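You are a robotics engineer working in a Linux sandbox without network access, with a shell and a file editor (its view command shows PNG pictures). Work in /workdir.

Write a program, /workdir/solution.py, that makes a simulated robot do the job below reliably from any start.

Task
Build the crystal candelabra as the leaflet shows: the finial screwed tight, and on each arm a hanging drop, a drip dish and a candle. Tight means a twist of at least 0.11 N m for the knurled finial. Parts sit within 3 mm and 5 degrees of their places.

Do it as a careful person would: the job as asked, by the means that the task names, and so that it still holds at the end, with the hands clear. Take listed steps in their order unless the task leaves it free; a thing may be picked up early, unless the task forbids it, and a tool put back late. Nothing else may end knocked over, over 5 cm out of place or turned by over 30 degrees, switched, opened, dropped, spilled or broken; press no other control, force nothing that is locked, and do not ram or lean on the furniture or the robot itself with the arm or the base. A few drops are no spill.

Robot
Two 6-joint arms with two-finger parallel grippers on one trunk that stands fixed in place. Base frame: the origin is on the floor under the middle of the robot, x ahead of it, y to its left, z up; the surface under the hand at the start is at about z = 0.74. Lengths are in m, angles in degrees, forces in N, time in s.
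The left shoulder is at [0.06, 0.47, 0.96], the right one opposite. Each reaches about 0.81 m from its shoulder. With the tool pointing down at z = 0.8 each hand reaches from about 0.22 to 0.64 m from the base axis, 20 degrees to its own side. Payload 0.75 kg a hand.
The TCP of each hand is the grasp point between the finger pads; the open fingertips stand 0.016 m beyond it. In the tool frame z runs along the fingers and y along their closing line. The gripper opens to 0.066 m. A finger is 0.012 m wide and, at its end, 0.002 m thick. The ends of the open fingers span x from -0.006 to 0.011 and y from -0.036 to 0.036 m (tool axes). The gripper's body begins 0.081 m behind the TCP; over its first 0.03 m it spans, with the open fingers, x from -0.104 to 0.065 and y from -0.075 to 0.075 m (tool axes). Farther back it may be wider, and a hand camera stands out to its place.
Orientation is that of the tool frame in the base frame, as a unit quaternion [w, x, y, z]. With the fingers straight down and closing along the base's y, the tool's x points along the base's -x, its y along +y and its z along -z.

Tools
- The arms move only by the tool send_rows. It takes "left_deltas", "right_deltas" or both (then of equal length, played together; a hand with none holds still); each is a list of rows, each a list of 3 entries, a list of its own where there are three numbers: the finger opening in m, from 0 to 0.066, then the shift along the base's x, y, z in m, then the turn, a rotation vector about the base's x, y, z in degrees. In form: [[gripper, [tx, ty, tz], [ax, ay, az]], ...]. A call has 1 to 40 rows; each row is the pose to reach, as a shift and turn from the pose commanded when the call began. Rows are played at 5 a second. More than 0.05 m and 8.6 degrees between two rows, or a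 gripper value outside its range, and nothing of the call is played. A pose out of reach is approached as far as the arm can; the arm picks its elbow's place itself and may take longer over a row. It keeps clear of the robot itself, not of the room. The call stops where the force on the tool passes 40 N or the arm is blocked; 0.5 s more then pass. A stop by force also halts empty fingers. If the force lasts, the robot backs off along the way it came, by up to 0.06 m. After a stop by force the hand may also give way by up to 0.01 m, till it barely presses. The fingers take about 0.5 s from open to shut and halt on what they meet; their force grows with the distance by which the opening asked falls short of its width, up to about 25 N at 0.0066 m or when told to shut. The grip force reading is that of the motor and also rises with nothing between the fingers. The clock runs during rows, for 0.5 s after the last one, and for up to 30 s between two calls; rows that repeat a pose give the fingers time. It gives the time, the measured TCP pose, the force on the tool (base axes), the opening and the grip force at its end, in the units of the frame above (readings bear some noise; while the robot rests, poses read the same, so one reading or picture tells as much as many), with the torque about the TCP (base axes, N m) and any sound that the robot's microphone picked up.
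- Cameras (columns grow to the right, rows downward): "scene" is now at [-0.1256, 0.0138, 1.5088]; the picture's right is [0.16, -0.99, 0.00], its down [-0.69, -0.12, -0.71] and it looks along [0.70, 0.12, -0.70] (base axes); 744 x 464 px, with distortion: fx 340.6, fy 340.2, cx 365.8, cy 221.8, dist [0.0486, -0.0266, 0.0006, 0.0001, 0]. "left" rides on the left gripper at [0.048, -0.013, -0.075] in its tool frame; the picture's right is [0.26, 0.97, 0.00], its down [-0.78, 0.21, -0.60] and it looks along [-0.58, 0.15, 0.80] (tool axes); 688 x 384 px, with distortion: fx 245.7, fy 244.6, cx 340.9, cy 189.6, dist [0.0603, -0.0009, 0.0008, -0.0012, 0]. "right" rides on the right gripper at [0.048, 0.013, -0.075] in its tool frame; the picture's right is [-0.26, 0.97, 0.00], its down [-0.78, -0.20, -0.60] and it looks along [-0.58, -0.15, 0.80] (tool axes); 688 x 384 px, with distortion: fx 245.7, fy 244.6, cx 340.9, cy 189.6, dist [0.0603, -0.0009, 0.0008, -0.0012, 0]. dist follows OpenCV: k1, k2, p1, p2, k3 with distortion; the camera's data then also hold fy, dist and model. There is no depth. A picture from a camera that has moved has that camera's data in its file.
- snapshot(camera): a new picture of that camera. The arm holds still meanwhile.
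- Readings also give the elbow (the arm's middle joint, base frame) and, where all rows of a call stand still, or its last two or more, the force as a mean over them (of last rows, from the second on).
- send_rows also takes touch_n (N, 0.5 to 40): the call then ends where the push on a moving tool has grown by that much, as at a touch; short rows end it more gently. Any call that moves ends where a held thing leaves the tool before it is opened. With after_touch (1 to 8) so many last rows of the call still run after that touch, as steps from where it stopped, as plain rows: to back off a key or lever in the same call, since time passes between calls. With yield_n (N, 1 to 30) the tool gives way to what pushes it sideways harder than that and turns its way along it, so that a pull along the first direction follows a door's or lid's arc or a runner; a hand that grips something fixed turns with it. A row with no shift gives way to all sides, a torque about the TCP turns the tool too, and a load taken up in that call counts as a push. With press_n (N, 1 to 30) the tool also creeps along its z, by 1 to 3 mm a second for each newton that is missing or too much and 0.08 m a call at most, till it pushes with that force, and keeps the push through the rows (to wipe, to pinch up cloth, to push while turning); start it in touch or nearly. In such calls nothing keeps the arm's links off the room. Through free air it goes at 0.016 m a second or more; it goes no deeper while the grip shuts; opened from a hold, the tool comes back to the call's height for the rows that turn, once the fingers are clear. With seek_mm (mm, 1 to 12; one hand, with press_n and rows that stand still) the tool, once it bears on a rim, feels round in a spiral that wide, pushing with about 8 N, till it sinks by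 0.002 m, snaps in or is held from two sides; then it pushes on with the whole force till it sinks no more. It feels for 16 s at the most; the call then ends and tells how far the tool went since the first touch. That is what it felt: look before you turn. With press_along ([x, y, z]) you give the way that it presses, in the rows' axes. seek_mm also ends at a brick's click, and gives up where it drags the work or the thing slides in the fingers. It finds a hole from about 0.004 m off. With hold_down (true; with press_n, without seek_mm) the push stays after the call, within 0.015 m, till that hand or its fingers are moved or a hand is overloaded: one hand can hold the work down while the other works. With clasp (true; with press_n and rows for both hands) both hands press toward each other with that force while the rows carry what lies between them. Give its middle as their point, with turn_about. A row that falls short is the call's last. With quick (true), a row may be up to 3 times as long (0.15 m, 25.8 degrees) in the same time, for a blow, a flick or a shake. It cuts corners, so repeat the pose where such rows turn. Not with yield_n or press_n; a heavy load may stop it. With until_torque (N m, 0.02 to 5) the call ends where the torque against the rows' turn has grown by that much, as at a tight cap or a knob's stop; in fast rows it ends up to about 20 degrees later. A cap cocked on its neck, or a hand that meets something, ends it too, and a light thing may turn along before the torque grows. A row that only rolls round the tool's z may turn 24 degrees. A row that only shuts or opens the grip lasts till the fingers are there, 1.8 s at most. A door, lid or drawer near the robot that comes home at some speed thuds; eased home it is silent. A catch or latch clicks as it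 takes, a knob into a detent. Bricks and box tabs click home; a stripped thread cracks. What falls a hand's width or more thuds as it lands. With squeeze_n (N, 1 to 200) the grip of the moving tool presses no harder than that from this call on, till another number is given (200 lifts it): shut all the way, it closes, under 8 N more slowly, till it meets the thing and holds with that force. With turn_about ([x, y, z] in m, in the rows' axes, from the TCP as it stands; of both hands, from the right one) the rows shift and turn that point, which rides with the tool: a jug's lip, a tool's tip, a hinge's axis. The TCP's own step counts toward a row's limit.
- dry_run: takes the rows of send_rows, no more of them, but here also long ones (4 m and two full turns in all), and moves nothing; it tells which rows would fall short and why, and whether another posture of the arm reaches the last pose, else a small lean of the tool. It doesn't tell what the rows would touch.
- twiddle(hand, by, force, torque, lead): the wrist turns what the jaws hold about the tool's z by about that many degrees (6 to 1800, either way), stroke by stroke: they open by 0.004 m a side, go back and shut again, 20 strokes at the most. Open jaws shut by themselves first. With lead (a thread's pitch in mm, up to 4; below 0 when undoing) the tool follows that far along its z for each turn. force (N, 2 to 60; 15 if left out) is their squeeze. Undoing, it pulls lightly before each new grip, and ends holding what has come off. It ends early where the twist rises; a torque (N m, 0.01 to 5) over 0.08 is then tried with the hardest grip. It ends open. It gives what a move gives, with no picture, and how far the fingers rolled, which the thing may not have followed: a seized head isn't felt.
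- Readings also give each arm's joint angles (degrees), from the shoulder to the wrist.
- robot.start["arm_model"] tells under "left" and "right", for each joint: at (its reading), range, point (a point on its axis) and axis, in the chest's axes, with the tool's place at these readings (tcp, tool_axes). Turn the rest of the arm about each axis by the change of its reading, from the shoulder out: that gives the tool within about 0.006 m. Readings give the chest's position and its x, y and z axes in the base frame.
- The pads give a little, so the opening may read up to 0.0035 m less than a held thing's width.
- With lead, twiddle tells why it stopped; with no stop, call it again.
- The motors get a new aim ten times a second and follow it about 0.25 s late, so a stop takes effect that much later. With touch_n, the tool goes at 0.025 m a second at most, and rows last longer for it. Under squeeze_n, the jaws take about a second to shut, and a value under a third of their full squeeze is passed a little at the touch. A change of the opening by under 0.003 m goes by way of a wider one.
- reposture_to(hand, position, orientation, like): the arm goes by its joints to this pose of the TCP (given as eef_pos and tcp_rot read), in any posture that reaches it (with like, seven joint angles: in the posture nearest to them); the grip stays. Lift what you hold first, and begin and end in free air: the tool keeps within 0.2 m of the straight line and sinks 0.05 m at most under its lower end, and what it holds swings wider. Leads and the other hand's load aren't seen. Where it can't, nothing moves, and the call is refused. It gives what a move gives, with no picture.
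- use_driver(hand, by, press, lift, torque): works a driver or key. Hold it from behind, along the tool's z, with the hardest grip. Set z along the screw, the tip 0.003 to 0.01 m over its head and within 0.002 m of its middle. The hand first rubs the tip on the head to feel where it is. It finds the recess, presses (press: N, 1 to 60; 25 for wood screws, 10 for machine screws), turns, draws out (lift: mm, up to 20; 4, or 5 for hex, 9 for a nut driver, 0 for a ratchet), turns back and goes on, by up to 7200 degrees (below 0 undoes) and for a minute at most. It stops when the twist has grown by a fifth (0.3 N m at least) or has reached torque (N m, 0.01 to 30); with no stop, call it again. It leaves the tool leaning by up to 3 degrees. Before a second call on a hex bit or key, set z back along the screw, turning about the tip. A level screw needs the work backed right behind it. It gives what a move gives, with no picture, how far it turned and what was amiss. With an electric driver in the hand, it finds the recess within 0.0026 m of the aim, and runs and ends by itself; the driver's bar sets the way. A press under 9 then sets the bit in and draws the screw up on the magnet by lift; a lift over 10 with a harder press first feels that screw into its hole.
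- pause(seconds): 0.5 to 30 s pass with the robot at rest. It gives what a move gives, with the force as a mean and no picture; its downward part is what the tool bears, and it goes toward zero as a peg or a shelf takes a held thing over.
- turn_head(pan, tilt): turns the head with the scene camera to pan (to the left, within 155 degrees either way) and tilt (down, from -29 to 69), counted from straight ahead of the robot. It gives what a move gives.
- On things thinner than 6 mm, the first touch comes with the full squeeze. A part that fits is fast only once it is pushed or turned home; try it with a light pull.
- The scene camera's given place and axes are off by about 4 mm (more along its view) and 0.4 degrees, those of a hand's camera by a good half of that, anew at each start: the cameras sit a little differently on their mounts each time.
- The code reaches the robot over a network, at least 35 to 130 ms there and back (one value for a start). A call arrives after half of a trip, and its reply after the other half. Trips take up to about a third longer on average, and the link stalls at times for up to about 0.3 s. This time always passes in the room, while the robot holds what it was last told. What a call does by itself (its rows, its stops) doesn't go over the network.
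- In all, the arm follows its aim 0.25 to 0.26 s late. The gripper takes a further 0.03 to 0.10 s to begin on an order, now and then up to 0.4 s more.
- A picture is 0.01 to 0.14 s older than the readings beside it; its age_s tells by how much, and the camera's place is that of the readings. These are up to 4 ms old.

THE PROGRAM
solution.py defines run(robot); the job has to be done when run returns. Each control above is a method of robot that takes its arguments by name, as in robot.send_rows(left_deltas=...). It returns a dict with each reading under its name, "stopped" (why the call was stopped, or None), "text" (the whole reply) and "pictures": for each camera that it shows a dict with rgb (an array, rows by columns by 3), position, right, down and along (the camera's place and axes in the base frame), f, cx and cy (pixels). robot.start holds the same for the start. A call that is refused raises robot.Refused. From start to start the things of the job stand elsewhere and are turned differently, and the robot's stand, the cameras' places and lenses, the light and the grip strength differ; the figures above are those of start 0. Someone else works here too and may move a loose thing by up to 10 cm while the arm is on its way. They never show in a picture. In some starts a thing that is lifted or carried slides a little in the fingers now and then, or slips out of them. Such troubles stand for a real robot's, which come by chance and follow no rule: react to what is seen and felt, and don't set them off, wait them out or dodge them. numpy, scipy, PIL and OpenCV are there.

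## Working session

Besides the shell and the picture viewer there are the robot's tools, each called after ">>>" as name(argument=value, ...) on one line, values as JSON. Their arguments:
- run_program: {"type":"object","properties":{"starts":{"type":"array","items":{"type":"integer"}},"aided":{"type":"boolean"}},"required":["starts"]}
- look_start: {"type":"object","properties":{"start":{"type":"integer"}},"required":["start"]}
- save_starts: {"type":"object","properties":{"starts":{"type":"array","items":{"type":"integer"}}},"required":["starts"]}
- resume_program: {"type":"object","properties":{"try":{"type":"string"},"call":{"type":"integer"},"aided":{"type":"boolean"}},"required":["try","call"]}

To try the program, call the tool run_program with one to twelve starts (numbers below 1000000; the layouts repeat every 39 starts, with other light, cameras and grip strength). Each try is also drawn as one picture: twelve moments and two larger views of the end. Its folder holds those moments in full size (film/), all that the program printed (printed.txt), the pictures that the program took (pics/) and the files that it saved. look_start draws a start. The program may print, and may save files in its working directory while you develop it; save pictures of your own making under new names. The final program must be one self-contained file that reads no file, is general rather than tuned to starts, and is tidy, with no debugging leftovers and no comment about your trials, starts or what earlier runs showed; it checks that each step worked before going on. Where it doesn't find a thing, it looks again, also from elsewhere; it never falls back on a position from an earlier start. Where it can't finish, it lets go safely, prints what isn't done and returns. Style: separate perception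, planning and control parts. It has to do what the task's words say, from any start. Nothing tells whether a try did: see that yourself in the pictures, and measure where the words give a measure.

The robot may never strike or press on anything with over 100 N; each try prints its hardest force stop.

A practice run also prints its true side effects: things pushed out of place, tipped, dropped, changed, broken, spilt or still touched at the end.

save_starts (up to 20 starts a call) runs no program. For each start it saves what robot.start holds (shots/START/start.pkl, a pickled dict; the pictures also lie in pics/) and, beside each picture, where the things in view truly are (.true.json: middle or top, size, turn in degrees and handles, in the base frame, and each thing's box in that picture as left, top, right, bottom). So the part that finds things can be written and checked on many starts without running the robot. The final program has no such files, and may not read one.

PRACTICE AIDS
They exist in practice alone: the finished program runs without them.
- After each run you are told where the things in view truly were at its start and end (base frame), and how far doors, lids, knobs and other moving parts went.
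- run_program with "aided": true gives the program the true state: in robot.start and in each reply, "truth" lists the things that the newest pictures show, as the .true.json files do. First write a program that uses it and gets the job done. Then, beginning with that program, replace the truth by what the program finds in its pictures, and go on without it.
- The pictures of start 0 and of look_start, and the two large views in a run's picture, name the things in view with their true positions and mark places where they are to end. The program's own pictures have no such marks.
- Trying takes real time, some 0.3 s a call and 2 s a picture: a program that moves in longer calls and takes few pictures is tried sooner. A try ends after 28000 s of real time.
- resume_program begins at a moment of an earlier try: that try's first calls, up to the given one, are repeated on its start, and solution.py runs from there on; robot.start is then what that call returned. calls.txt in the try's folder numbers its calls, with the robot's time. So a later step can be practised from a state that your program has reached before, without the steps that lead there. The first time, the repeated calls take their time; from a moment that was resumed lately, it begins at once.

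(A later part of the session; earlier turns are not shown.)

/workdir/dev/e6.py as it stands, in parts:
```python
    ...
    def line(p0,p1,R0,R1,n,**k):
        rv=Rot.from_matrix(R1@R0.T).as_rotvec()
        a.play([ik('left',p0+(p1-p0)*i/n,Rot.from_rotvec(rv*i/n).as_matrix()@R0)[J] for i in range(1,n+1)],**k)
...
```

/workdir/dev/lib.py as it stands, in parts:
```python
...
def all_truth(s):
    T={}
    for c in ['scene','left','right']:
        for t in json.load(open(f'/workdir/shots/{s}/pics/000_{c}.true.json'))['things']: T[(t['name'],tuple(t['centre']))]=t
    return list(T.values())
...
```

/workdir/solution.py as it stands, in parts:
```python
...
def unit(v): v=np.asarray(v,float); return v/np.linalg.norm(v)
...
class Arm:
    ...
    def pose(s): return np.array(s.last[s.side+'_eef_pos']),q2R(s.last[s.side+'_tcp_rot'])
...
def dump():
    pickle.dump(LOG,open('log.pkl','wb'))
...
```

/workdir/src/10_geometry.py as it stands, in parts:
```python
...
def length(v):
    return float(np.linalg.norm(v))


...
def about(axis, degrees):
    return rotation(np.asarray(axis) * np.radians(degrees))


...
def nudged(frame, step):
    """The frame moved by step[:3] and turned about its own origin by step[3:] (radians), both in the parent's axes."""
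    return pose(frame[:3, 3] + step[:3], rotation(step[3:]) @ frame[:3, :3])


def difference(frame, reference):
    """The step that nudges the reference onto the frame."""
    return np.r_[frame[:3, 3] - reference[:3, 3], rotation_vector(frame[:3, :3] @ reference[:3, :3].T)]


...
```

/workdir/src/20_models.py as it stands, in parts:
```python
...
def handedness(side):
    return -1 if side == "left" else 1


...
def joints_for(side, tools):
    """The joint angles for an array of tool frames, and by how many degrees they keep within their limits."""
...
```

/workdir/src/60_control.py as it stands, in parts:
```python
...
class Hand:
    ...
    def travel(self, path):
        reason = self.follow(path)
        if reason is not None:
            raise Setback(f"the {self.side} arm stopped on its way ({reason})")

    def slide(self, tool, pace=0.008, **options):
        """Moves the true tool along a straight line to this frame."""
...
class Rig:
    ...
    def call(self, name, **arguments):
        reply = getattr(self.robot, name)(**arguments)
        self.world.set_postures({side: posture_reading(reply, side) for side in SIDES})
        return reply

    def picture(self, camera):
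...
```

```bash
cd /workdir; cat src/50_planning.py src/60_control.py
```

```text
# ======================================================================================================================
# Planning
# ======================================================================================================================

SPINS = pose(turn=turns_about(2, np.arange(0, 360, 15)))
STANDOFF = 0.06  # how far behind a grasp the hand waits and looks
LIFT = 0.05
HANDOVER_COST = 2.5


def backed(tools, distance):
    return shifted(tools, -distance * tools[..., :3, 2])


def shortfall(value, wanted):
    """Nothing where the value is as wanted, and up to 1 as it falls to zero."""
    return np.clip(1 - value / wanted, 0, 1)


@dataclass
class Choice:
    cost: float
    limb: Limb
    grasp: Grasp
    tool: np.ndarray  # where the tool is when it grips or lets go
    seat: object = None


@dataclass(eq=False)
class Seat:
    """A place for a part on the stand or on an arm."""
    kind: Kind
    base: Body
    local: np.ndarray
    part: Body = None

    @property
    def frame(self):
        return self.base.frame @ self.local


class Planner:
    """Chooses grasps and collision-free ways in the world as it is believed to be."""

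    def __init__(self, world, room):
        self.world, self.room = world, room

    def held_by(self, limb):
        return next((body for body in self.world.bodies if body.parent is limb), None)

    def solids(self, limb, skip=()):
        return [(body.kind, body.frame) for body in self.world.bodies if body.parent is not limb and body not in skip]

    @staticmethod
    def gaps(centres, radii, solids, room=None):
        """For each set of spheres, the least gap to the solids and the room; wide gaps are not told exactly."""
        points, radii = centres.reshape(-1, 3), np.broadcast_to(radii, centres.shape[:-1]).ravel()
        gaps = np.full(len(points), 0.03) if room is None else room.distance(points) - radii
        low, high, squares = points.min(0), points.max(0), (points ** 2).sum(1)
        for kind, frame in solids:
            middle, reach = apply(frame, kind.mesh.middle), kind.mesh.radius + 0.03 + radii.max()
            if (middle > low - reach).all() and (middle < high + reach).all():
                near = np.flatnonzero(squares - 2 * points @ middle + middle @ middle < reach ** 2)
                gaps[near] = np.minimum(gaps[near], kind.distance(apply(inverse(frame), points[near])) - radii[near])
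        return gaps.reshape(centres.shape[:-1]).min(-1)

    def arm_gaps(self, limb, joints, opening, solids):
        """The arm's least gap to the room, the solids and its own forearm, for an array of postures."""
        centres, radii = limb.spheres(joints, opening)
        own = np.linalg.norm(centres[..., -7:-3, :] - centres[..., -11:-10, :], axis=-1).min(-1) - 0.066
        return np.minimum(self.gaps(centres, radii, solids, self.room), np.where(own > 0, 1, own))

    def travel_gaps(self, limb, joints, opening):
        """The least gap of the arm and its load to everything, the other arm included."""
        solids, held = self.solids(limb), self.held_by(limb)
        gaps = self.arm_gaps(limb, joints, opening, solids)
        centres, radii = limb.spheres(joints, opening)
        if held is not None:
            load = apply(limb.linkage(joints)[0] @ held.local, held.kind.shell)
            gaps = np.minimum(gaps, self.gaps(load, 0.002, solids, self.room))
            centres, radii = np.concatenate([centres, load[:, ::3]], 1), np.r_[radii, np.full(load[:, ::3].shape[1], 0.008)]
        other = self.other(limb)
        return np.minimum(gaps, sphere_gaps(centres, radii, *other.spheres(other.joints, other.opening)))

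    def other(self, limb):
        return next(other for other in self.world.limbs.values() if other is not limb)

    def route(self, limb, goal, opening):
        """Postures that lead to the goal with room to spare, or None."""
        start, random = limb.joints, np.random.default_rng(0)
        shares = np.r_[np.zeros(40), np.ones(40), random.uniform(size=60)][:, None]
        rise, fold = random.uniform(2, 32, len(shares)), random.uniform(-0.5, 1.5, len(shares))
        detours = np.c_[0 * rise, -rise, fold * rise, 0 * rise, (1 - fold) * rise, 0 * rise]
        detours += random.normal(size=detours.shape) * [0.25, 0, 0, 0.4, 0.5, 0.3] * rise[:, None]
        posts = np.clip(start + shares * (goal - start) + detours, JOINT_LOW + 2, JOINT_HIGH - 2)
        above = shifted(limb.linkage(np.array([start, goal]))[0][:, None], np.outer([0.03, 0.07, 0.12], Z))
        straight_up, room = limb.joints_for(above.reshape(-1, 4, 4))
        posts = np.r_[[start, goal], straight_up[room > 0], posts]
        gaps = self.travel_gaps(limb, posts, opening)
        posts = posts[(gaps > 0.012) | (np.arange(len(posts)) < 2)]
        ends = limb.spheres(posts[:2], opening)[0][:, [0, -11]]
        lengths = np.linalg.norm((posts[:, None] - posts) * [9, 9, 6, 3, 3, 1.5], axis=-1) * MM + 0.04

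        def clear(a, b, margin):
            joints = np.linspace(posts[a], posts[b], 2 + int(lengths[a, b] / 0.012))
            gone = np.linalg.norm(limb.spheres(joints, opening)[0][:, None, [0, -11]] - ends, axis=-1).max(-1)
            wanted = np.minimum((np.minimum(gaps[:2] - 0.002, 0.6 * gaps[:2]) + 0.2 * gone).min(1), margin)
            return (self.travel_gaps(limb, joints, opening) >= wanted).all()

        for margin in (0.025, 0.012):
            graph, known = lengths.copy(), set()
            for _ in range(250):
                before = dijkstra(graph, indices=1, return_predecessors=True)[1]
                if before[0] < 0:
                    break
                path = [0]
                while path[-1] != 1:
                    path.append(before[path[-1]])
                for a, b in zip(path, path[1:]):
                    if (a, b) not in known and not clear(a, b, margin):
                        graph[a, b] = graph[b, a] = 0
                        break
                    known.add((a, b))
                else:
                    return posts[path[1:]]
        return None

    def rate(self, limb, grasps, frame, kind, stages, solids):
        """The cost of each grasp at each spin of a part at this frame; stages(tools) lists the frames to pass."""
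        spins = SPINS if kind.round else SPINS[:1]
        tools = frame @ spins @ np.array([grasp.frame for grasp in grasps])[:, None]
        joints, room = limb.joints_for(np.array(stages(tools)))
        swing = np.abs(joints - joints[0]).max((0, -1))
        room = np.where(swing < 45, room.min(0), -1)
        gaps = np.full(room.shape, -1.0)
        openings = np.array([grasp.opening for grasp in grasps])[:, None]
        for opening in np.unique(openings):
            chosen = np.argwhere((room > 1) & (openings == opening))
            gaps[tuple(chosen.T)] = 1
            for stage in joints:
                if len(chosen):
                    which = tuple(chosen.T)
                    gaps[which] = np.minimum(gaps[which], self.arm_gaps(limb, stage[which], opening, solids))
                    chosen = chosen[gaps[which] > 0.001]
        costs = (np.array([grasp.cost for grasp in grasps])[:, None] + 3 * shortfall(gaps, 0.012) ** 2
                 + 2 * shortfall(room, 14) ** 2 + swing / 40 + 0.4 * (1 + tools[..., 2, 2]) + 0.6 * np.maximum(tools[..., 2, 0], 0))
        return np.where(gaps > 0.001, costs, np.inf), tools

    def best_spins(self, limb, grasps, costs, tools, seat=None):
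        return [Choice(row.min(), limb, grasp, frames[row.argmin()], seat) for grasp, row, frames in zip(grasps, costs, tools)]

    def pickings(self, limb, body):
        """For each grasp of the body's kind, the best way to take the body up with it."""
        def stages(tools):
            return [tools, backed(tools, 0.025), backed(tools, STANDOFF), shifted(tools, LIFT * Z)]
        grasps = body.kind.grasps
        return self.best_spins(limb, grasps, *self.rate(limb, grasps, body.frame, body.kind, stages, self.solids(limb, [body])))

    def placings(self, limb, kind, grasps, seats, skip=()):
        """For each grasp, the best way to put a part held so onto one of the seats."""
        options = []
        for seat in seats:
            def stages(tools):
                return ([tools, backed(tools, 0.02), backed(tools, 0.05)]
                        + [shifted(tools, seat.frame[:3, :3] @ offset) for offset in WAYS_IN[kind][::2]])
            options.append(self.best_spins(limb, grasps, *self.rate(limb, grasps, seat.frame, kind, stages,
                                                                    self.solids(limb, skip)), seat))
        return [min(row, key=lambda choice: choice.cost) for row in zip(*options)]

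    def worth(self, kind, seats, skip):
        """For each limb and grasp, the cost still to come once the part is held so, hand-overs included."""
        direct = {limb: np.array([choice.cost for choice in self.placings(limb, kind, kind.grasps, seats, skip)])
                  for limb in self.world.limbs.values()}
        worth = direct
        for _ in range(2):
            worth = {limb: np.minimum(direct[limb], HANDOVER_COST + kind.costs
                                      + np.where(kind.partners, worth[self.other(limb)], np.inf).min(1)) for limb in direct}
        return worth

    def best_picks(self, bodies, seats):
        """Ways to take up one of these loose parts, as (choice, body), the cheapest first."""
        worth = self.worth(bodies[0].kind, seats, bodies if len(bodies) == 1 else ())
        options = []
        for body, limb in itertools.product(bodies, worth):
            for choice, later in zip(self.pickings(limb, body), worth[limb]):
                choice.cost += later
                if np.isfinite(choice.cost):
                    options.append((choice, body))
        return sorted(options, key=lambda option: option[0].cost)

    def handover(self, giver, body, worth):
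        """The cheapest way to pass the held body on: the taker's choice and the giver's tool frame, or None."""
        taker, kind, held = self.other(giver), body.kind, inverse(body.local)
        spins = SPINS if kind.round else SPINS[:1]
        mine = hand_spheres(giver.opening + 0.01)
        mine = np.concatenate([np.c_[apply(backed(held, back), mine[:, :3]), mine[:, 3]] for back in (0, 0.03)])
        options = []
        for index in np.argsort(worth)[:min(120, np.isfinite(worth).sum())]:
            grasp = kind.grasps[index]
            tools, yours = spins @ grasp.frame, hand_spheres(grasp.opening)
            gaps = np.min([sphere_gaps(apply(backed(tools, back), yours[:, :3]), yours[:, 3], mine[:, :3], mine[:, 3])
                           for back in (0, 0.03)], axis=0)
            costs = worth[index] + 3 * shortfall(gaps, 0.014) ** 2 + 0.5 * (1 + tools[:, :3, 2] @ held[:3, 2])
            options += [(costs[k], index, tools[k]) for k in np.argsort(costs)[:3] if gaps[k] > 0.003]
        best = None
        for cost, index, tool in sorted(options, key=lambda option: option[0])[:40]:
            if best is not None and cost + 0.5 > best[0].cost:
                break
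            extra, frame = self.meeting(giver, body, tool, kind.grasps[index])
            if np.isfinite(extra) and (best is None or cost + extra < best[0].cost):
                best = Choice(cost + extra, taker, kind.grasps[index], frame @ tool), frame @ held
        return best

    def meeting(self, giver, body, tool, grasp):
        """Where a part is best held out for the other hand, whose tool is given in the part's frame."""
        taker, held = self.other(giver), inverse(body.local)
        across = unit(held[:3, 2] - tool[:3, 2])
        toward = unit(shoulder(taker.side) - shoulder(giver.side))
        turns = (turns_about(2, np.array([-20, 0, 20]))[:, None, None] @ turns_about(0, np.array([-25, 0, 25]))[:, None]
                 @ turns_about(1, np.arange(0, 360, 30)) @ aligning(across, toward)).reshape(-1, 3, 3)
        spots = np.array(list(itertools.product((0.36, 0.45), (-0.2, -0.1, 0, 0.1, 0.2), (0.93, 1.02, 1.12))))
        frames = pose(spots[:, None] - turns @ body.kind.mesh.middle, turns).reshape(-1, 4, 4)
        hands = [(giver, held, giver.opening + 0.016), (taker, tool, grasp.opening)]
        solved = [limb.joints_for(np.array([frames @ local, backed(frames @ local, STANDOFF)])) for limb, local, _ in hands]
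        room = np.min([np.where(np.abs(joints[1] - joints[0]).max(1) < 35, room.min(0), -1) for joints, room in solved], axis=0)
        costs = 2 * shortfall(room, 20) ** 2 + 2 * (frames[:, 2, 3] - 0.9)
        costs += np.abs(solved[0][0][0] - giver.joints).max(1) / 400
        chosen = np.argsort(np.where(room > 3, costs, np.inf))[:min(150, (room > 3).sum())]
        if not len(chosen):
            return np.inf, None
        solids = self.solids(giver)
        gaps = np.min([self.arm_gaps(limb, joints[:, chosen], opening, solids).min(0)
                       for (limb, _, opening), (joints, _) in zip(hands, solved)]
                      + [self.gaps(apply(frames[chosen], body.kind.shell), 0, solids, self.room)], axis=0)
        costs = np.where(gaps > 0.02, costs[chosen], np.inf)
        return costs.min(), frames[chosen[costs.argmin()]]

    def viewpoint(self, limb, point, distance, avoid=()):
        """A free posture from which the hand's camera sees the point well, from a new direction; or None."""
        mount = self.world.cameras[limb.side].local
        leans, turns, rolls = np.meshgrid([10, 25, 40, 55], np.arange(0, 360, 20), np.arange(0, 360, 45))
        turn = turns_about(2, turns.ravel()) @ turns_about(1, 180 - leans.ravel()) @ turns_about(2, rolls.ravel())
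        sight = unit(mount[:3, 2] - 0.35 * mount[:3, 1])  # the picture's upper half is free of the fingers
        tools = pose(point - turn @ (mount[:3, 3] + distance * sight), turn)
        joints, room = limb.joints_for(tools)
        sights = turn @ sight
        costs = shortfall(room, 15) + np.abs((joints - limb.joints) * [1, 1, 1, 0.5, 0.5, 0.3]).max(1) / 100
        costs += 3 * np.maximum(sights[:, 2] + 0.8, 0) + sum(4 * ramp(sights @ other, 0.75, 1) for other in avoid)
        chosen = np.argsort(np.where(room > 3, costs, np.inf))[:min(80, (room > 3).sum())]
        if not len(chosen):
            return None
        eyes = apply(tools[chosen], mount[None, :3, 3])
        lines = point + (eyes - point) * np.linspace(0.3, 0.9, 12)[:, None]
        costs = costs[chosen] + 2 * shortfall(self.gaps(lines, 0, self.solids(limb)), 0.015)
        costs = np.where(self.travel_gaps(limb, joints[chosen], 0.066) > 0.025, costs, np.inf)
        return joints[chosen[costs.argmin()]] if np.isfinite(costs.min()) else None


def sphere_gaps(centres, radii, others, other_radii):
    """For each set of spheres, the least gap to one other set."""
    squares = (centres ** 2).sum(-1)[..., None] + (others ** 2).sum(-1) - 2 * centres @ others.T
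    return (np.sqrt(np.maximum(squares, 0)) - radii[:, None] - other_radii).min((-1, -2))


# ======================================================================================================================
# Control
# ======================================================================================================================


class Setback(Exception):
    """A step did not work out; the job looks again and tries anew."""


def tool_reading(reply, side):
    return pose(reply[f"{side}_eef_pos"], Rotation.from_quat(np.roll(reply[f"{side}_tcp_rot"], -1)).as_matrix())


def posture_reading(reply, side):
    return joints_for(side, tool_reading(reply, side))[0], reply[f"{side}_opening"]


class Friction:
    """Learns where each joint comes to rest: off its command by a bias, and short of it by a dead band."""

    def __init__(self):
        self.values = np.array([[0, 0.7, 0, 0, 0, 0], [0.2, 1.15, 0.35, 0.25, 0.4, 0.1]]).T
        self.covariance = np.array([np.diag([0.5, 0.2 * band]) ** 2 for band in self.values[:, 1]])

    def lead(self, directions):
        """How far beyond its goal the command must lie for a joint that moves in this direction."""
        return directions * self.values[:, 1] - self.values[:, 0]

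    def learn(self, directions, leads, travel):
        for joint, band in enumerate(self.values[:, 1]):
            self.covariance[joint] += np.diag([0.3, 0.1]) ** 2 * band ** 2 * (0.01 + min(travel / 30, 2))
            if directions[joint]:
                row = np.array([-1, directions[joint]])
                gain = self.covariance[joint] @ row / (row @ self.covariance[joint] @ row + 0.02 ** 2)
                self.values[joint] += gain * (leads[joint] - row @ self.values[joint])
                self.covariance[joint] -= np.outer(gain, row @ self.covariance[joint])


class Hand:
    """Moves one arm along joint paths and to precise frames, and works its gripper and camera."""

    def __init__(self, rig, side):
        self.rig, self.side, self.limb = rig, side, rig.world.limbs[side]
        self.command, self.opening, self.friction = self.limb.joints, self.limb.opening, Friction()
        self.mount = inverse(tool_reading(rig.robot.start, side)) @ given_frame(rig.robot.start["pictures"][side])
        rig.world.mount_camera(side, self.mount)

    def play(self, commands, **options):
        """Sends joint commands as rows; returns why the robot stopped, or None."""
        frames, reason = list(forward(self.side, np.array(commands))), None
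        while frames and reason is None:
            origin, rows = forward(self.side, self.command), []
            while frames and len(rows) < 40 and (not rows or length(rows[-1][2]) < 140):
                step = difference(frames.pop(0), origin)
                rows.append([float(self.opening), step[:3].tolist(), np.degrees(step[3:]).tolist()])
                self.command, commands = commands[0], commands[1:]
            reply = self.rig.call("send_rows", **{f"{self.side}_deltas": rows}, **options)
            reason = reply["stopped"]
            if reason is not None or "commanded pose is now" in reply["text"]:
                self.command = self.limb.joints
        return reason

    def follow(self, path, pace=0.03, free=True, **options):
        """Leads the joints through the postures, at most pace metres a row, allowing for their friction."""
        start = last = self.limb.joints
        commands, leads, directions, runs = [self.command], self.command - start, np.zeros(6), np.zeros(6)
        for goal in path:
            way = np.where(np.abs(goal - last) > 0.008, np.sign(goal - last), 0)
            runs = np.where(way == directions, runs, 0) + np.abs(goal - last)
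            directions = np.where(way, way, directions)
            commands += between(self.side, commands[-1], last + np.where(way, self.friction.lead(0.85 * way), leads), 0.04)
            leads = np.where(way, self.friction.lead(way), leads)
            commands += between(self.side, last + leads, goal + leads, pace)
            last = goal
        reason = self.play(commands[1:] + commands[-1:], **options)
        if free and reason is None:
            moved = directions * (self.limb.joints - (last - directions * runs)) > 0.03
            self.friction.learn(directions * moved, self.command - self.limb.joints, np.abs(last - start).max())
        return reason

    def travel(self, path):
        reason = self.follow(path)
        if reason is not None:
            raise Setback(f"the {self.side} arm stopped on its way ({reason})")

    def slide(self, tool, pace=0.008, **options):
        """Moves the true tool along a straight line to this frame."""
        start = self.limb.frame
        step = difference(tool, start)
        count = 1 + int(max(length(step[:3]) / 0.012, length(step[3:]) / 0.1))
        path, room = self.limb.joints_for(np.array([nudged(start, step * k / count) for k in range(1, count + 1)]))
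        if room.min() < -3.5 or np.abs(np.diff(np.r_[[self.limb.joints], path], axis=0)).max() > 30:
            raise Setback(f"the {self.side} arm cannot reach along the line")
        return self.follow(path, pace, **options)

    def miss(self, tool, point):
        """How far a point of the tool is from where it would be with the tool at that frame."""
        return apply(self.limb.frame, point) - apply(tool, point)

    def settle(self, tool, tolerance, point=PAD, loose=None):
        """Brings a point of the tool to its place; errors along the loose direction count less."""
        for _ in range(5):
            error = self.miss(tool, point)
            if loose is not None:
                error = error - 0.8 * loose * (error @ loose)
            if length(error) < tolerance and length(difference(self.limb.frame, tool)[3:]) < 0.012:
                return
            reason = self.slide(tool)
            if reason is not None:
                raise Setback(f"the {self.side} arm stopped ({reason})")

    def rest(self):
        """Takes the pull off the joints, so that nothing springs when the fingers open."""
        self.play(between(self.side, self.command, self.limb.joints + self.friction.lead(np.zeros(6)), 0.02))

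    def grip(self, opening, **options):
        self.opening = opening
        self.play([self.command] * 2, **options)


def between(side, start, goal, pace):
    """Postures from start to goal, so close that the tool moves at most pace metres and 6 degrees between two."""
    frames = forward(side, np.linspace(start, goal, 9))
    steps = np.array([difference(b, a) for a, b in zip(frames, frames[1:])])
    rows = 8 * max(np.linalg.norm(steps[:, :3], axis=1).max() / pace, np.linalg.norm(steps[:, 3:], axis=1).max() / 0.1,
                   np.abs(goal - start).max() / 80)
    return list(np.linspace(start, goal, int(np.ceil(rows)) + 1)[1:]) or [goal]


class Rig:
    """The robot's calls, with every reading passed on to the world estimate."""

    def __init__(self, robot):
        self.robot = robot
        self.world = World({side: posture_reading(robot.start, side) for side in SIDES})
        self.hands = {side: Hand(self, side) for side in SIDES}

    def call(self, name, **arguments):
        reply = getattr(self.robot, name)(**arguments)
        self.world.set_postures({side: posture_reading(reply, side) for side in SIDES})
        return reply

    def picture(self, camera):
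        data = self.robot.snapshot(camera=camera)["pictures"][camera]
        if camera in self.hands:
            tool = given_frame(data) @ inverse(self.hands[camera].mount)
            self.world.set_postures({camera: (joints_for(camera, tool)[0], self.world.limbs[camera].opening)})
        elif camera not in self.world.cameras:
            self.world.mount_camera(camera, given_frame(data))
        return Picture(camera, data, self.world.postures())
```

```bash
cd /workdir; cat dev/lib.py dev/t1.py dev/rec.py dev/mont.py; cat shots/0/pics/*scene*.true.json | head -c 2500; ls shots/0 shots/0/pics
```

```text
import glob,sys,pickle,json,time
sys.path.insert(0,'/workdir/dev')
for _f in sorted(glob.glob('/workdir/src/[0-9]*.py')): exec(compile(open(_f).read(),_f,'exec'))
from mont import mont
NAMES={'scroll arm':ARM,'candelabra stand':STAND,'pink glass column':COLUMN,'knurled finial':FINIAL,'pink drip dish':DISH,'cream candle':CANDLE,'crystal drop':DROP,'arm board':ARM_BOARD,'candle board':CANDLE_BOARD}
def all_truth(s):
    T={}
    for c in ['scene','left','right']:
        for t in json.load(open(f'/workdir/shots/{s}/pics/000_{c}.true.json'))['things']: T[(t['name'],tuple(t['centre']))]=t
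    return list(T.values())
def truth_frame(t):
    k=NAMES[t['name']]; R=about(Z,t['yaw']-(30 if k is STAND else 0))
    R=R@(about(Y,t['tilt']) if k is ARM and t['tilt']<8 else about(X,t['tilt']))
    mid={CANDLE:[0,0,0.061],ARM_BOARD:[0,0,.024],CANDLE_BOARD:[0,0,.024]}.get(k,k.mesh.middle)
    return k,pose(np.array(t['centre'])-R@mid,R)
from lib import *
def reading(r,side): return pose(r[side+'_eef_pos'],Rotation.from_quat(np.roll(r[side+'_tcp_rot'],-1)).as_matrix())
def postures(r): return {s:(joints_for(s,reading(r,s))[0],r[s+'_opening']) for s in SIDES}
def overlay(view,bodies,scale=2):
    im=cv2.resize(view.picture.rgb[...,::-1],None,fx=scale,fy=scale,interpolation=cv2.INTER_CUBIC)
    for b in bodies:
        if view.may_show(b.kind.mesh,b.frame):
            for u in view.outline(b.kind.mesh,b.frame,b,500).pixels: cv2.circle(im,tuple(int(a) for a in ((u+0.5)*scale-0.5)*4),int(2*scale),(0,0,255) if b.misses else (0,160,0),-1,cv2.LINE_AA,2)
    return im[::-1,::-1].copy() if view.picture.camera!='scene' else im
if __name__=='__main__':
  TC={S['s']:S for S in pickle.load(open('truecams.pkl','rb'))}; rng=np.random.default_rng(1); ims=[]
  for s in map(int,sys.argv[1:]):
    C=pickle.load(open(f'/workdir/runs/008_start{s}/calls.pkl','rb')); st=C[0][2]; w=World(postures(st)); mounts={}
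    for side in SIDES:
        mounts[side]=inverse(reading(st,side))@given_frame(st['pictures'][side]); w.mount_camera(side,mounts[side])
        f=w.observe_fingers(Picture(side,st['pictures'][side],w.postures())); print(side,round(f.support,2),f.points,np.round(difference(w.cameras[side].local,mounts[side])[:3]*1e3,1))
    for o in TC[s]['objs']:
        k=NAMES[o['name']]; T=o['T']@pose(turn=about(Z,-30 if k is STAND else 0)); sp=spread_of([3,3,0.4],[0.2,0.2,2]) if k is not ARM else spread_of([3,3,1],[1,1,2])
        b=w.add(k,nudged(T,np.sqrt(np.diag(sp))*rng.normal(size=6)),sp); b.true=T
    i=0
    for n,k,o in C[1:]:
        if n=='send_rows': w.set_postures(postures(o))
        if n=='snapshot':
            c=k['camera']; d=o['pictures'][c]; t0=time.time()
            if c=='scene':
                if c not in w.cameras: w.mount_camera(c,given_frame(d))
            else: w.set_postures({c:(joints_for(c,given_frame(d)@inverse(mounts[c]))[0],w.limbs[c].opening)})
            p=Picture(c,d,w.postures()); pre=w.cameras[c].frame; seen=w.observe(p); t1=time.time()-t0
            S=w.all(STAND)[0]; al=S.true@inverse(S.frame); e=difference(al@w.cameras[c].frame,TC[s]['pics'][i]['T']); e0=difference(w.cameras[c].frame,pre); i+=1
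            print(s,c,'%.2fs'%t1,'jump %.1f %.2f'%(length(e0[:3])*1e3,np.degrees(length(e0[3:]))),'err %.1f %.2f'%(length(e[:3])*1e3,np.degrees(length(e[3:]))),' '.join('%s%d/%d'%(b.kind.name[:2],f.support*100,f.surprise) for b,f in seen.items()),'MISS',[b.kind.name for b in w.bodies if b.misses])
            ims.append(overlay(w.view(p),w.bodies))
    print([(b.kind.name[:3],*np.round((al@b.frame-b.true)[:3,3]*1e3,1).tolist()) for b in w.bodies],w.limbs['left'].zeros.round(1))
  mont(ims[:6],2,scale=0.55)
class Rec:
    def __init__(s,r): s._r=r; s.start=r.start; s.Refused=r.Refused; s.calls=[('start',{},r.start)]
    def __getattr__(s,n):
        def f(**k):
            out=getattr(s._r,n)(**k); s.calls.append((n,k,out)); return out
        return f
    def save(s): pickle.dump(s.calls,open('calls.pkl','wb'))
import sys,cv2,numpy as np
def mont(ims,cols,out='/tmp/a.png',scale=1.0):
    ims=[cv2.resize(i,None,fx=scale,fy=scale,interpolation=cv2.INTER_AREA if scale<1 else cv2.INTER_CUBIC) for i in ims]
    h=max(i.shape[0] for i in ims); w=max(i.shape[1] for i in ims)
    rows=(len(ims)+cols-1)//cols
    M=np.zeros((rows*h,cols*w,3),np.uint8)
    for k,i in enumerate(ims): M[k//cols*h:k//cols*h+i.shape[0],k%cols*w:k%cols*w+i.shape[1]]=i
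    cv2.imwrite(out,M)
if __name__=='__main__':
    cols=int(sys.argv[1]); sc=float(sys.argv[2]); rot=sys.argv[3]=='r'
    ims=[]
    for f in sys.argv[4:]:
        i=cv2.imread(f)
        if rot and 'scene' not in f: i=i[::-1,::-1].copy()
        cv2.putText(i,f.split('/')[-1][:-4],(3,14),0,0.5,(0,255,0),1); ims.append(i)
    mont(ims,cols,scale=sc)
{"time_s": 0.0, "things": [{"name": "candelabra stand", "centre": [0.368, -0.024, 0.858], "size": [0.16, 0.16, 0.235], "yaw": 82.0, "tilt": 0, "foot_top_z": [0.74, 0.975], "box": [378, 243, 442, 334]}, {"name": "scroll arm", "centre": [0.3, 0.235, 0.804], "size": [0.145, 0.038, 0.081], "yaw": -84.0, "tilt": 3, "foot_top_z": [0.76, 0.849], "box": [270, 285, 332, 309]}, {"name": "crystal drop", "centre": [0.274, -0.226, 0.794], "size": [0.019, 0.019, 0.08], "yaw": -90.0, "tilt": 1, "foot_top_z": [0.754, 0.834], "box": [495, 331, 510, 348]}, {"name": "pink drip dish", "centre": [0.457, -0.478, 0.747], "size": [0.056, 0.056, 0.014], "yaw": 10.0, "tilt": 0, "foot_top_z": [0.74, 0.754], "box": [578, 290, 603, 310]}, {"name": "cream candle", "centre": [0.485, -0.225, 0.815], "size": [0.021, 0.021, 0.122], "yaw": -90.0, "tilt": 0, "foot_top_z": [0.754, 0.876], "box": [485, 244, 503, 275]}, {"name": "scroll arm", "centre": [0.407, 0.421, 0.759], "size": [0.145, 0.038, 0.081], "yaw": -167.0, "tilt": 92, "foot_top_z": [0.737, 0.781], "box": [230, 266, 255, 290]}, {"name": "crystal drop", "centre": [0.276, -0.306, 0.794], "size": [0.019, 0.019, 0.08], "yaw": -90.0, "tilt": 1, "foot_top_z": [0.754, 0.834], "box": [534, 336, 550, 355]}, {"name": "pink drip dish", "centre": [0.534, -0.093, 0.747], "size": [0.056, 0.056, 0.014], "yaw": -167.0, "tilt": 0, "foot_top_z": [0.74, 0.754], "box": [428, 249, 448, 266]}, {"name": "cream candle", "centre":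 [0.485, -0.305, 0.815], "size": [0.021, 0.021, 0.122], "yaw": -90.0, "tilt": 0, "foot_top_z": [0.754, 0.876], "box": [516, 248, 537, 280]}, {"name": "scroll arm", "centre": [0.401, 0.273, 0.77], "size": [0.145, 0.038, 0.081], "yaw": -134.0, "tilt": 82, "foot_top_z": [0.739, 0.801], "box": [281, 251, 315, 292]}, {"name": "crystal drop", "centre": [0.276, -0.386, 0.794], "size": [0.019, 0.019, 0.08], "yaw": -90.0, "tilt": 1, "foot_top_z": [0.754, 0.834], "box": [573, 343, 592, 361]}, {"name": "pink drip dish", "centre": [0.549, -0.424, 0.755], "size": [0.056, 0.056, 0.014], "yaw": -41.0, "tilt": 26, "foot_top_z": [0.736, 0.775], "box": [549, 259, 571, 275]}, {"name": "cream candle", "centre": [0.485, -0.385, 0.815], "size": [0.021, 0.021, 0.122], "yaw": -90.0, "tilt": 0, "foot_top_z": [0.754, 0.876], "box": [548, 253, 572, 283]}, {"name": "pink glass column", "centre": [0.564, 0.353, 0.792], "size": [0.034, 0.032, 0.105], "yaw": -92.0, "tilt": 0, "foot_top_z": [0.74, 0.845], "box": [282, 205, 291, 212]}, {"name": "knurled finial", shots/0:
pics
start.pkl

shots/0/pics:
000_left.json
000_left.png
000_left.true.json
000_right.json
000_right.png
000_right.true.json
000_scene.json
000_scene.png
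000_scene.true.json
```

View /workdir/start0/pics/000_scene.png

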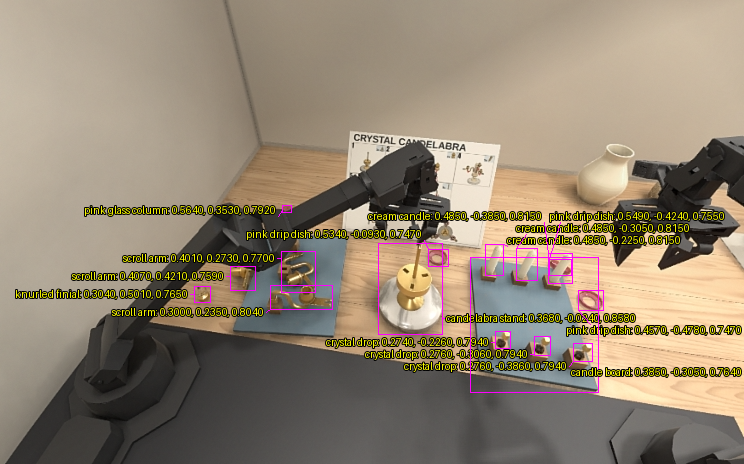

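```bash
cd /workdir/dev; cat > /tmp/d.py <<'E'
import sys; sys.path.insert(0,'/workdir/dev')
from lib import *
im=np.full((620,1400,3),255,np.uint8)
col={'scroll arm':(0,160,220),'candelabra stand':(0,0,0),'pink glass column':(255,0,255),'knurled finial':(0,0,255),'pink drip dish':(200,150,255),'cream candle':(0,180,0),'crystal drop':(255,100,0)}
names=set()
P=lambda p:(int(700-p[1]*1000),int(770-p[0]*1000))
for s in range(39):
    for t in all_truth(s):
        names.add(t['name'])
        if t['name'] in col:
            cv2.circle(im,P(t['centre']),6,col[t['name']],-1 if t['tilt']<8 else 2)
for x in np.arange(0.2,0.75,0.1): cv2.line(im,P((x,0.7)),P((x,-0.7)),(200,200,200)); cv2.putText(im,'%.1f'%x,P((x,0.7)),0,0.5,(0,0,0))
for y in np.arange(-0.6,0.65,0.1): cv2.line(im,P((0.15,y)),P((0.75,y)),(200,200,200)); cv2.putText(im,'%.1f'%y,P((0.16,y)),0,0.5,(0,0,0))
cv2.imwrite('/tmp/a.png',im); print(names)
from collections import Counter
c=Counter()
for s in range(39):
    for t in all_truth(s):
        if t['name'] in col: c[(t['name'],int(round(t['tilt']/10)*10))]+=1
print(sorted(c.items()))
E
python /tmp/d.py
```

```text
{'scroll arm', 'pink glass column', 'chutney', 'candle board', 'candelabra stand', 'knurled finial', 'cream candle', 'pink drip dish', 'arm board', 'crystal drop'}
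[(('candelabra stand', 0), 39), (('cream candle', 0), 117), (('crystal drop', 0), 117), (('knurled finial', 0), 35), (('knurled finial', 90), 4), (('pink drip dish', 0), 93), (('pink drip dish', 10), 7), (('pink drip dish', 20), 7), (('pink drip dish', 30), 7), (('pink drip dish', 40), 3), (('pink glass column', 0), 35), (('pink glass column', 80), 1), (('pink glass column', 90), 3), (('scroll arm', 0), 82), (('scroll arm', 10), 1), (('scroll arm', 30), 1), (('scroll arm', 60), 4), (('scroll arm', 70), 1), (('scroll arm', 80), 19), (('scroll arm', 90), 4), (('scroll arm', 100), 2), (('scroll arm', 110), 1), (('scroll arm', 120), 1), (('scroll arm', 130), 1)]
```

View /tmp/a.png

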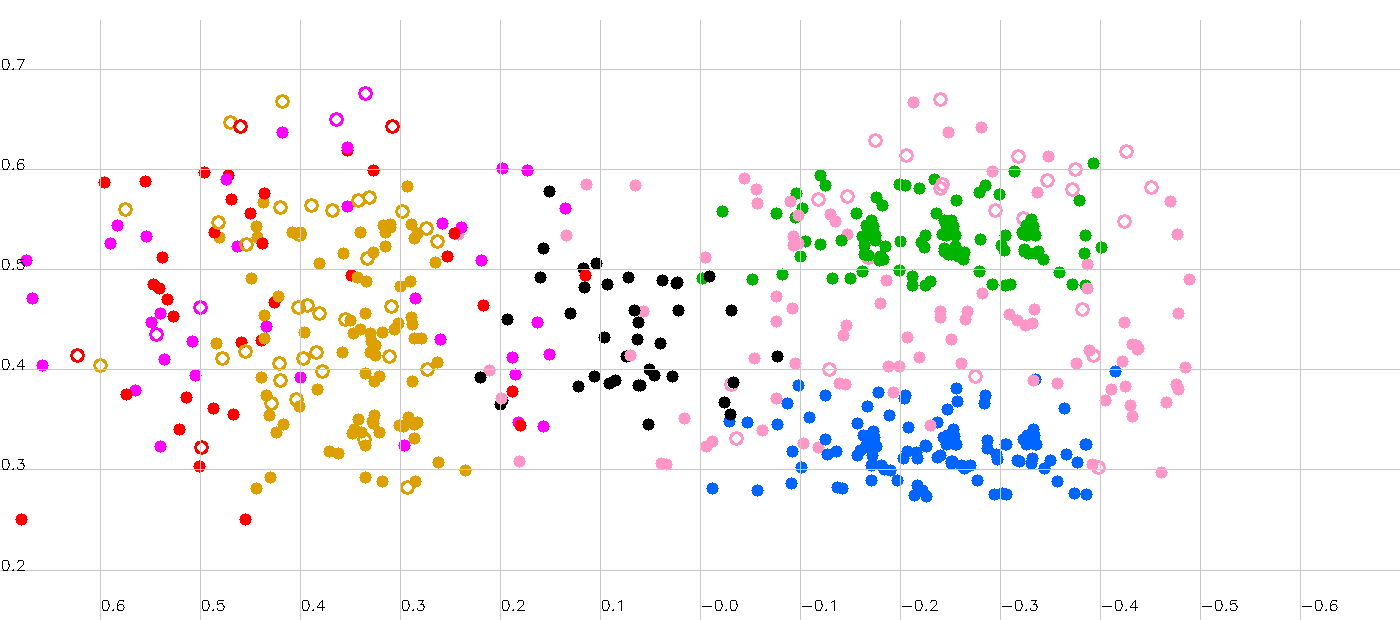

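```bash
cd /workdir; cat > dev/tail.py <<'E'


# ---- development only ----
import pickle, time, traceback, sys, io
_LOG = open("log.txt", "w")
np.set_printoptions(precision=1, suppress=True, linewidth=200)
def LOG(*a):
    print(f"[{REC.count if REC else 0}]", *a, file=_LOG, flush=True)
REC = None
class Rec:
    def __init__(s, r):
        s._r = r; s.start = r.start; s.Refused = r.Refused; s.count = 0; s.file = open("calls.pkl", "wb"); s.last = r.start
        pickle.dump(("start", {}, r.start), s.file); s.truth = {}
    def __getattr__(s, n):
        def f(**k):
            s.count += 1
            try: out = getattr(s._r, n)(**k)
            except s.Refused as e:
                LOG("REFUSED", n, e); pickle.dump((n, k, str(e)), s.file); raise
            slim = dict(out); slim["pictures"] = {c: {a: b for a, b in d.items() if a != "rgb"} for c, d in (out.get("pictures") or {}).items()}
            pickle.dump((n, k, slim), s.file); s.file.flush()
            if n != "snapshot": s.last = out
            if out.get("truth"): s.truth = out["truth"]
            if out.get("stopped"): LOG("stopped:", out["stopped"])
            return out
        return f
E
cat > dev/build.py <<'E'
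import sys,glob
src="".join(open(f).read() for f in sorted(glob.glob('/workdir/src/[0-9]*.py')))
for f in sys.argv[1:]: src+=open('/workdir/dev/'+f+'.py').read()
compile(src,'solution.py','exec'); open('/workdir/solution.py','w').write(src); print(len(src.splitlines()),'lines')
E
cat > dev/x1.py <<'E'

def tool_at(side, position, lean, swing=0):
    sign = -handedness(side)
    return pose(np.array(position) * [1, sign, 1], about(Z, sign * swing) @ about(Y, 180 - lean))
SURVEY = [((0.26, 0.48, 1.1), 10, 10), ((0.46, 0.48, 1.04), 0, 10), ((0.45, 0.22, 1.05), 0, -25), ((0.28, 0.2, 1.05), 10, -25)]
def run(robot):
    global REC
    REC = robot = Rec(robot)
    rig = Rig(robot)
    for side, hand in rig.hands.items():
        hand.opening = 0.066
        up = np.clip(hand.limb.joints - [0, 25, 0, 0, 0, 0], JOINT_LOW, JOINT_HIGH)
        goal = joints_for(side, tool_at(side, *SURVEY[0]))
        LOG(side, hand.limb.joints, goal)
        hand.travel([up, goal[0]])
        LOG("err", hand.limb.joints - goal[0], hand.friction.values.T.round(2).tolist())
    rig.call("turn_head", pan=7, tilt=45)
    rig.picture("scene")
    for side, hand in rig.hands.items():
        rig.picture(side)
        for spot in SURVEY[1:] + SURVEY[:1]:
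            goal = joints_for(side, tool_at(side, *spot))
            hand.travel([goal[0]])
            LOG(side, goal, "err", (hand.limb.joints - goal[0]).round(2).tolist(), hand.friction.values.T.round(2).tolist())
            if spot is not SURVEY[0]:
                rig.picture(side)
    side, hand = "left", rig.hands["left"]
    hand.travel([joints_for(side, tool_at(side, (0.4, 0.25, 1.06), 15, -25))[0]])
    base = hand.limb.frame
    random = np.random.default_rng(0)
    for size in (20, 5, 2, 1, 5, 2):
        goal = nudged(base, np.r_[unit(random.normal(size=3)) * size * MM, 0, 0, 0])
        for k in range(3):
            hand.slide(goal)
            e = difference(hand.limb.frame, goal)
            LOG("fine", size, k, (e[:3] * 1e3).round(2).tolist(), np.degrees(e[3:]).round(2).tolist())
            if length(e[:3]) < 0.0003: break
E
python dev/build.py tail x1; cd dev; python - <<'E'
from lib import *
def tool_at(side, position, lean, swing=0):
    sign = -handedness(side)
    return pose(np.array(position) * [1, sign, 1], about(Z, sign * swing) @ about(Y, 180 - lean))
for s in [((0.26, 0.48, 1.1), 10, 10), ((0.46, 0.48, 1.04), 0, 10), ((0.45, 0.22, 1.05), 0, -25), ((0.28, 0.2, 1.05), 10, -25),((0.4, 0.25, 1.06), 15, -25)]:
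    print(joints_for('left',tool_at('left',*s)), tool_at('left',*s)[:3,2].round(2))
E
```

```text
1402 lines
(array([ -1.37141914, -36.0949705 , 114.71360683,  -1.49335534,
        91.49179357,   8.46053594]), np.float64(23.50820642952084)) [ 0.17  0.03 -0.98]
(array([-1.43209618e+00,  7.82018905e+00,  8.39077521e+01, -1.04583498e-15,
        8.82720589e+01,  8.56790382e+00]), np.float64(26.727941111310315)) [ 0.  0. -1.]
(array([ 3.26609127e+01,  2.13275026e+01,  6.24788234e+01, -9.40890333e-16,
        9.61936741e+01,  7.66091272e+00]), np.float64(18.806325924359925)) [ 0. -0. -1.]
(array([ 53.55870595,  -7.94645728, 101.47287325,  -4.87373124,
        77.71318821,  29.23149288]), np.float64(37.28681178512866)) [ 0.16 -0.07 -0.98]
(array([34.05835721, -1.16750822, 92.69081605, -2.43360575, 73.66943745,
        9.4392222 ]), np.float64(41.33056254915941)) [ 0.23 -0.11 -0.97]
```

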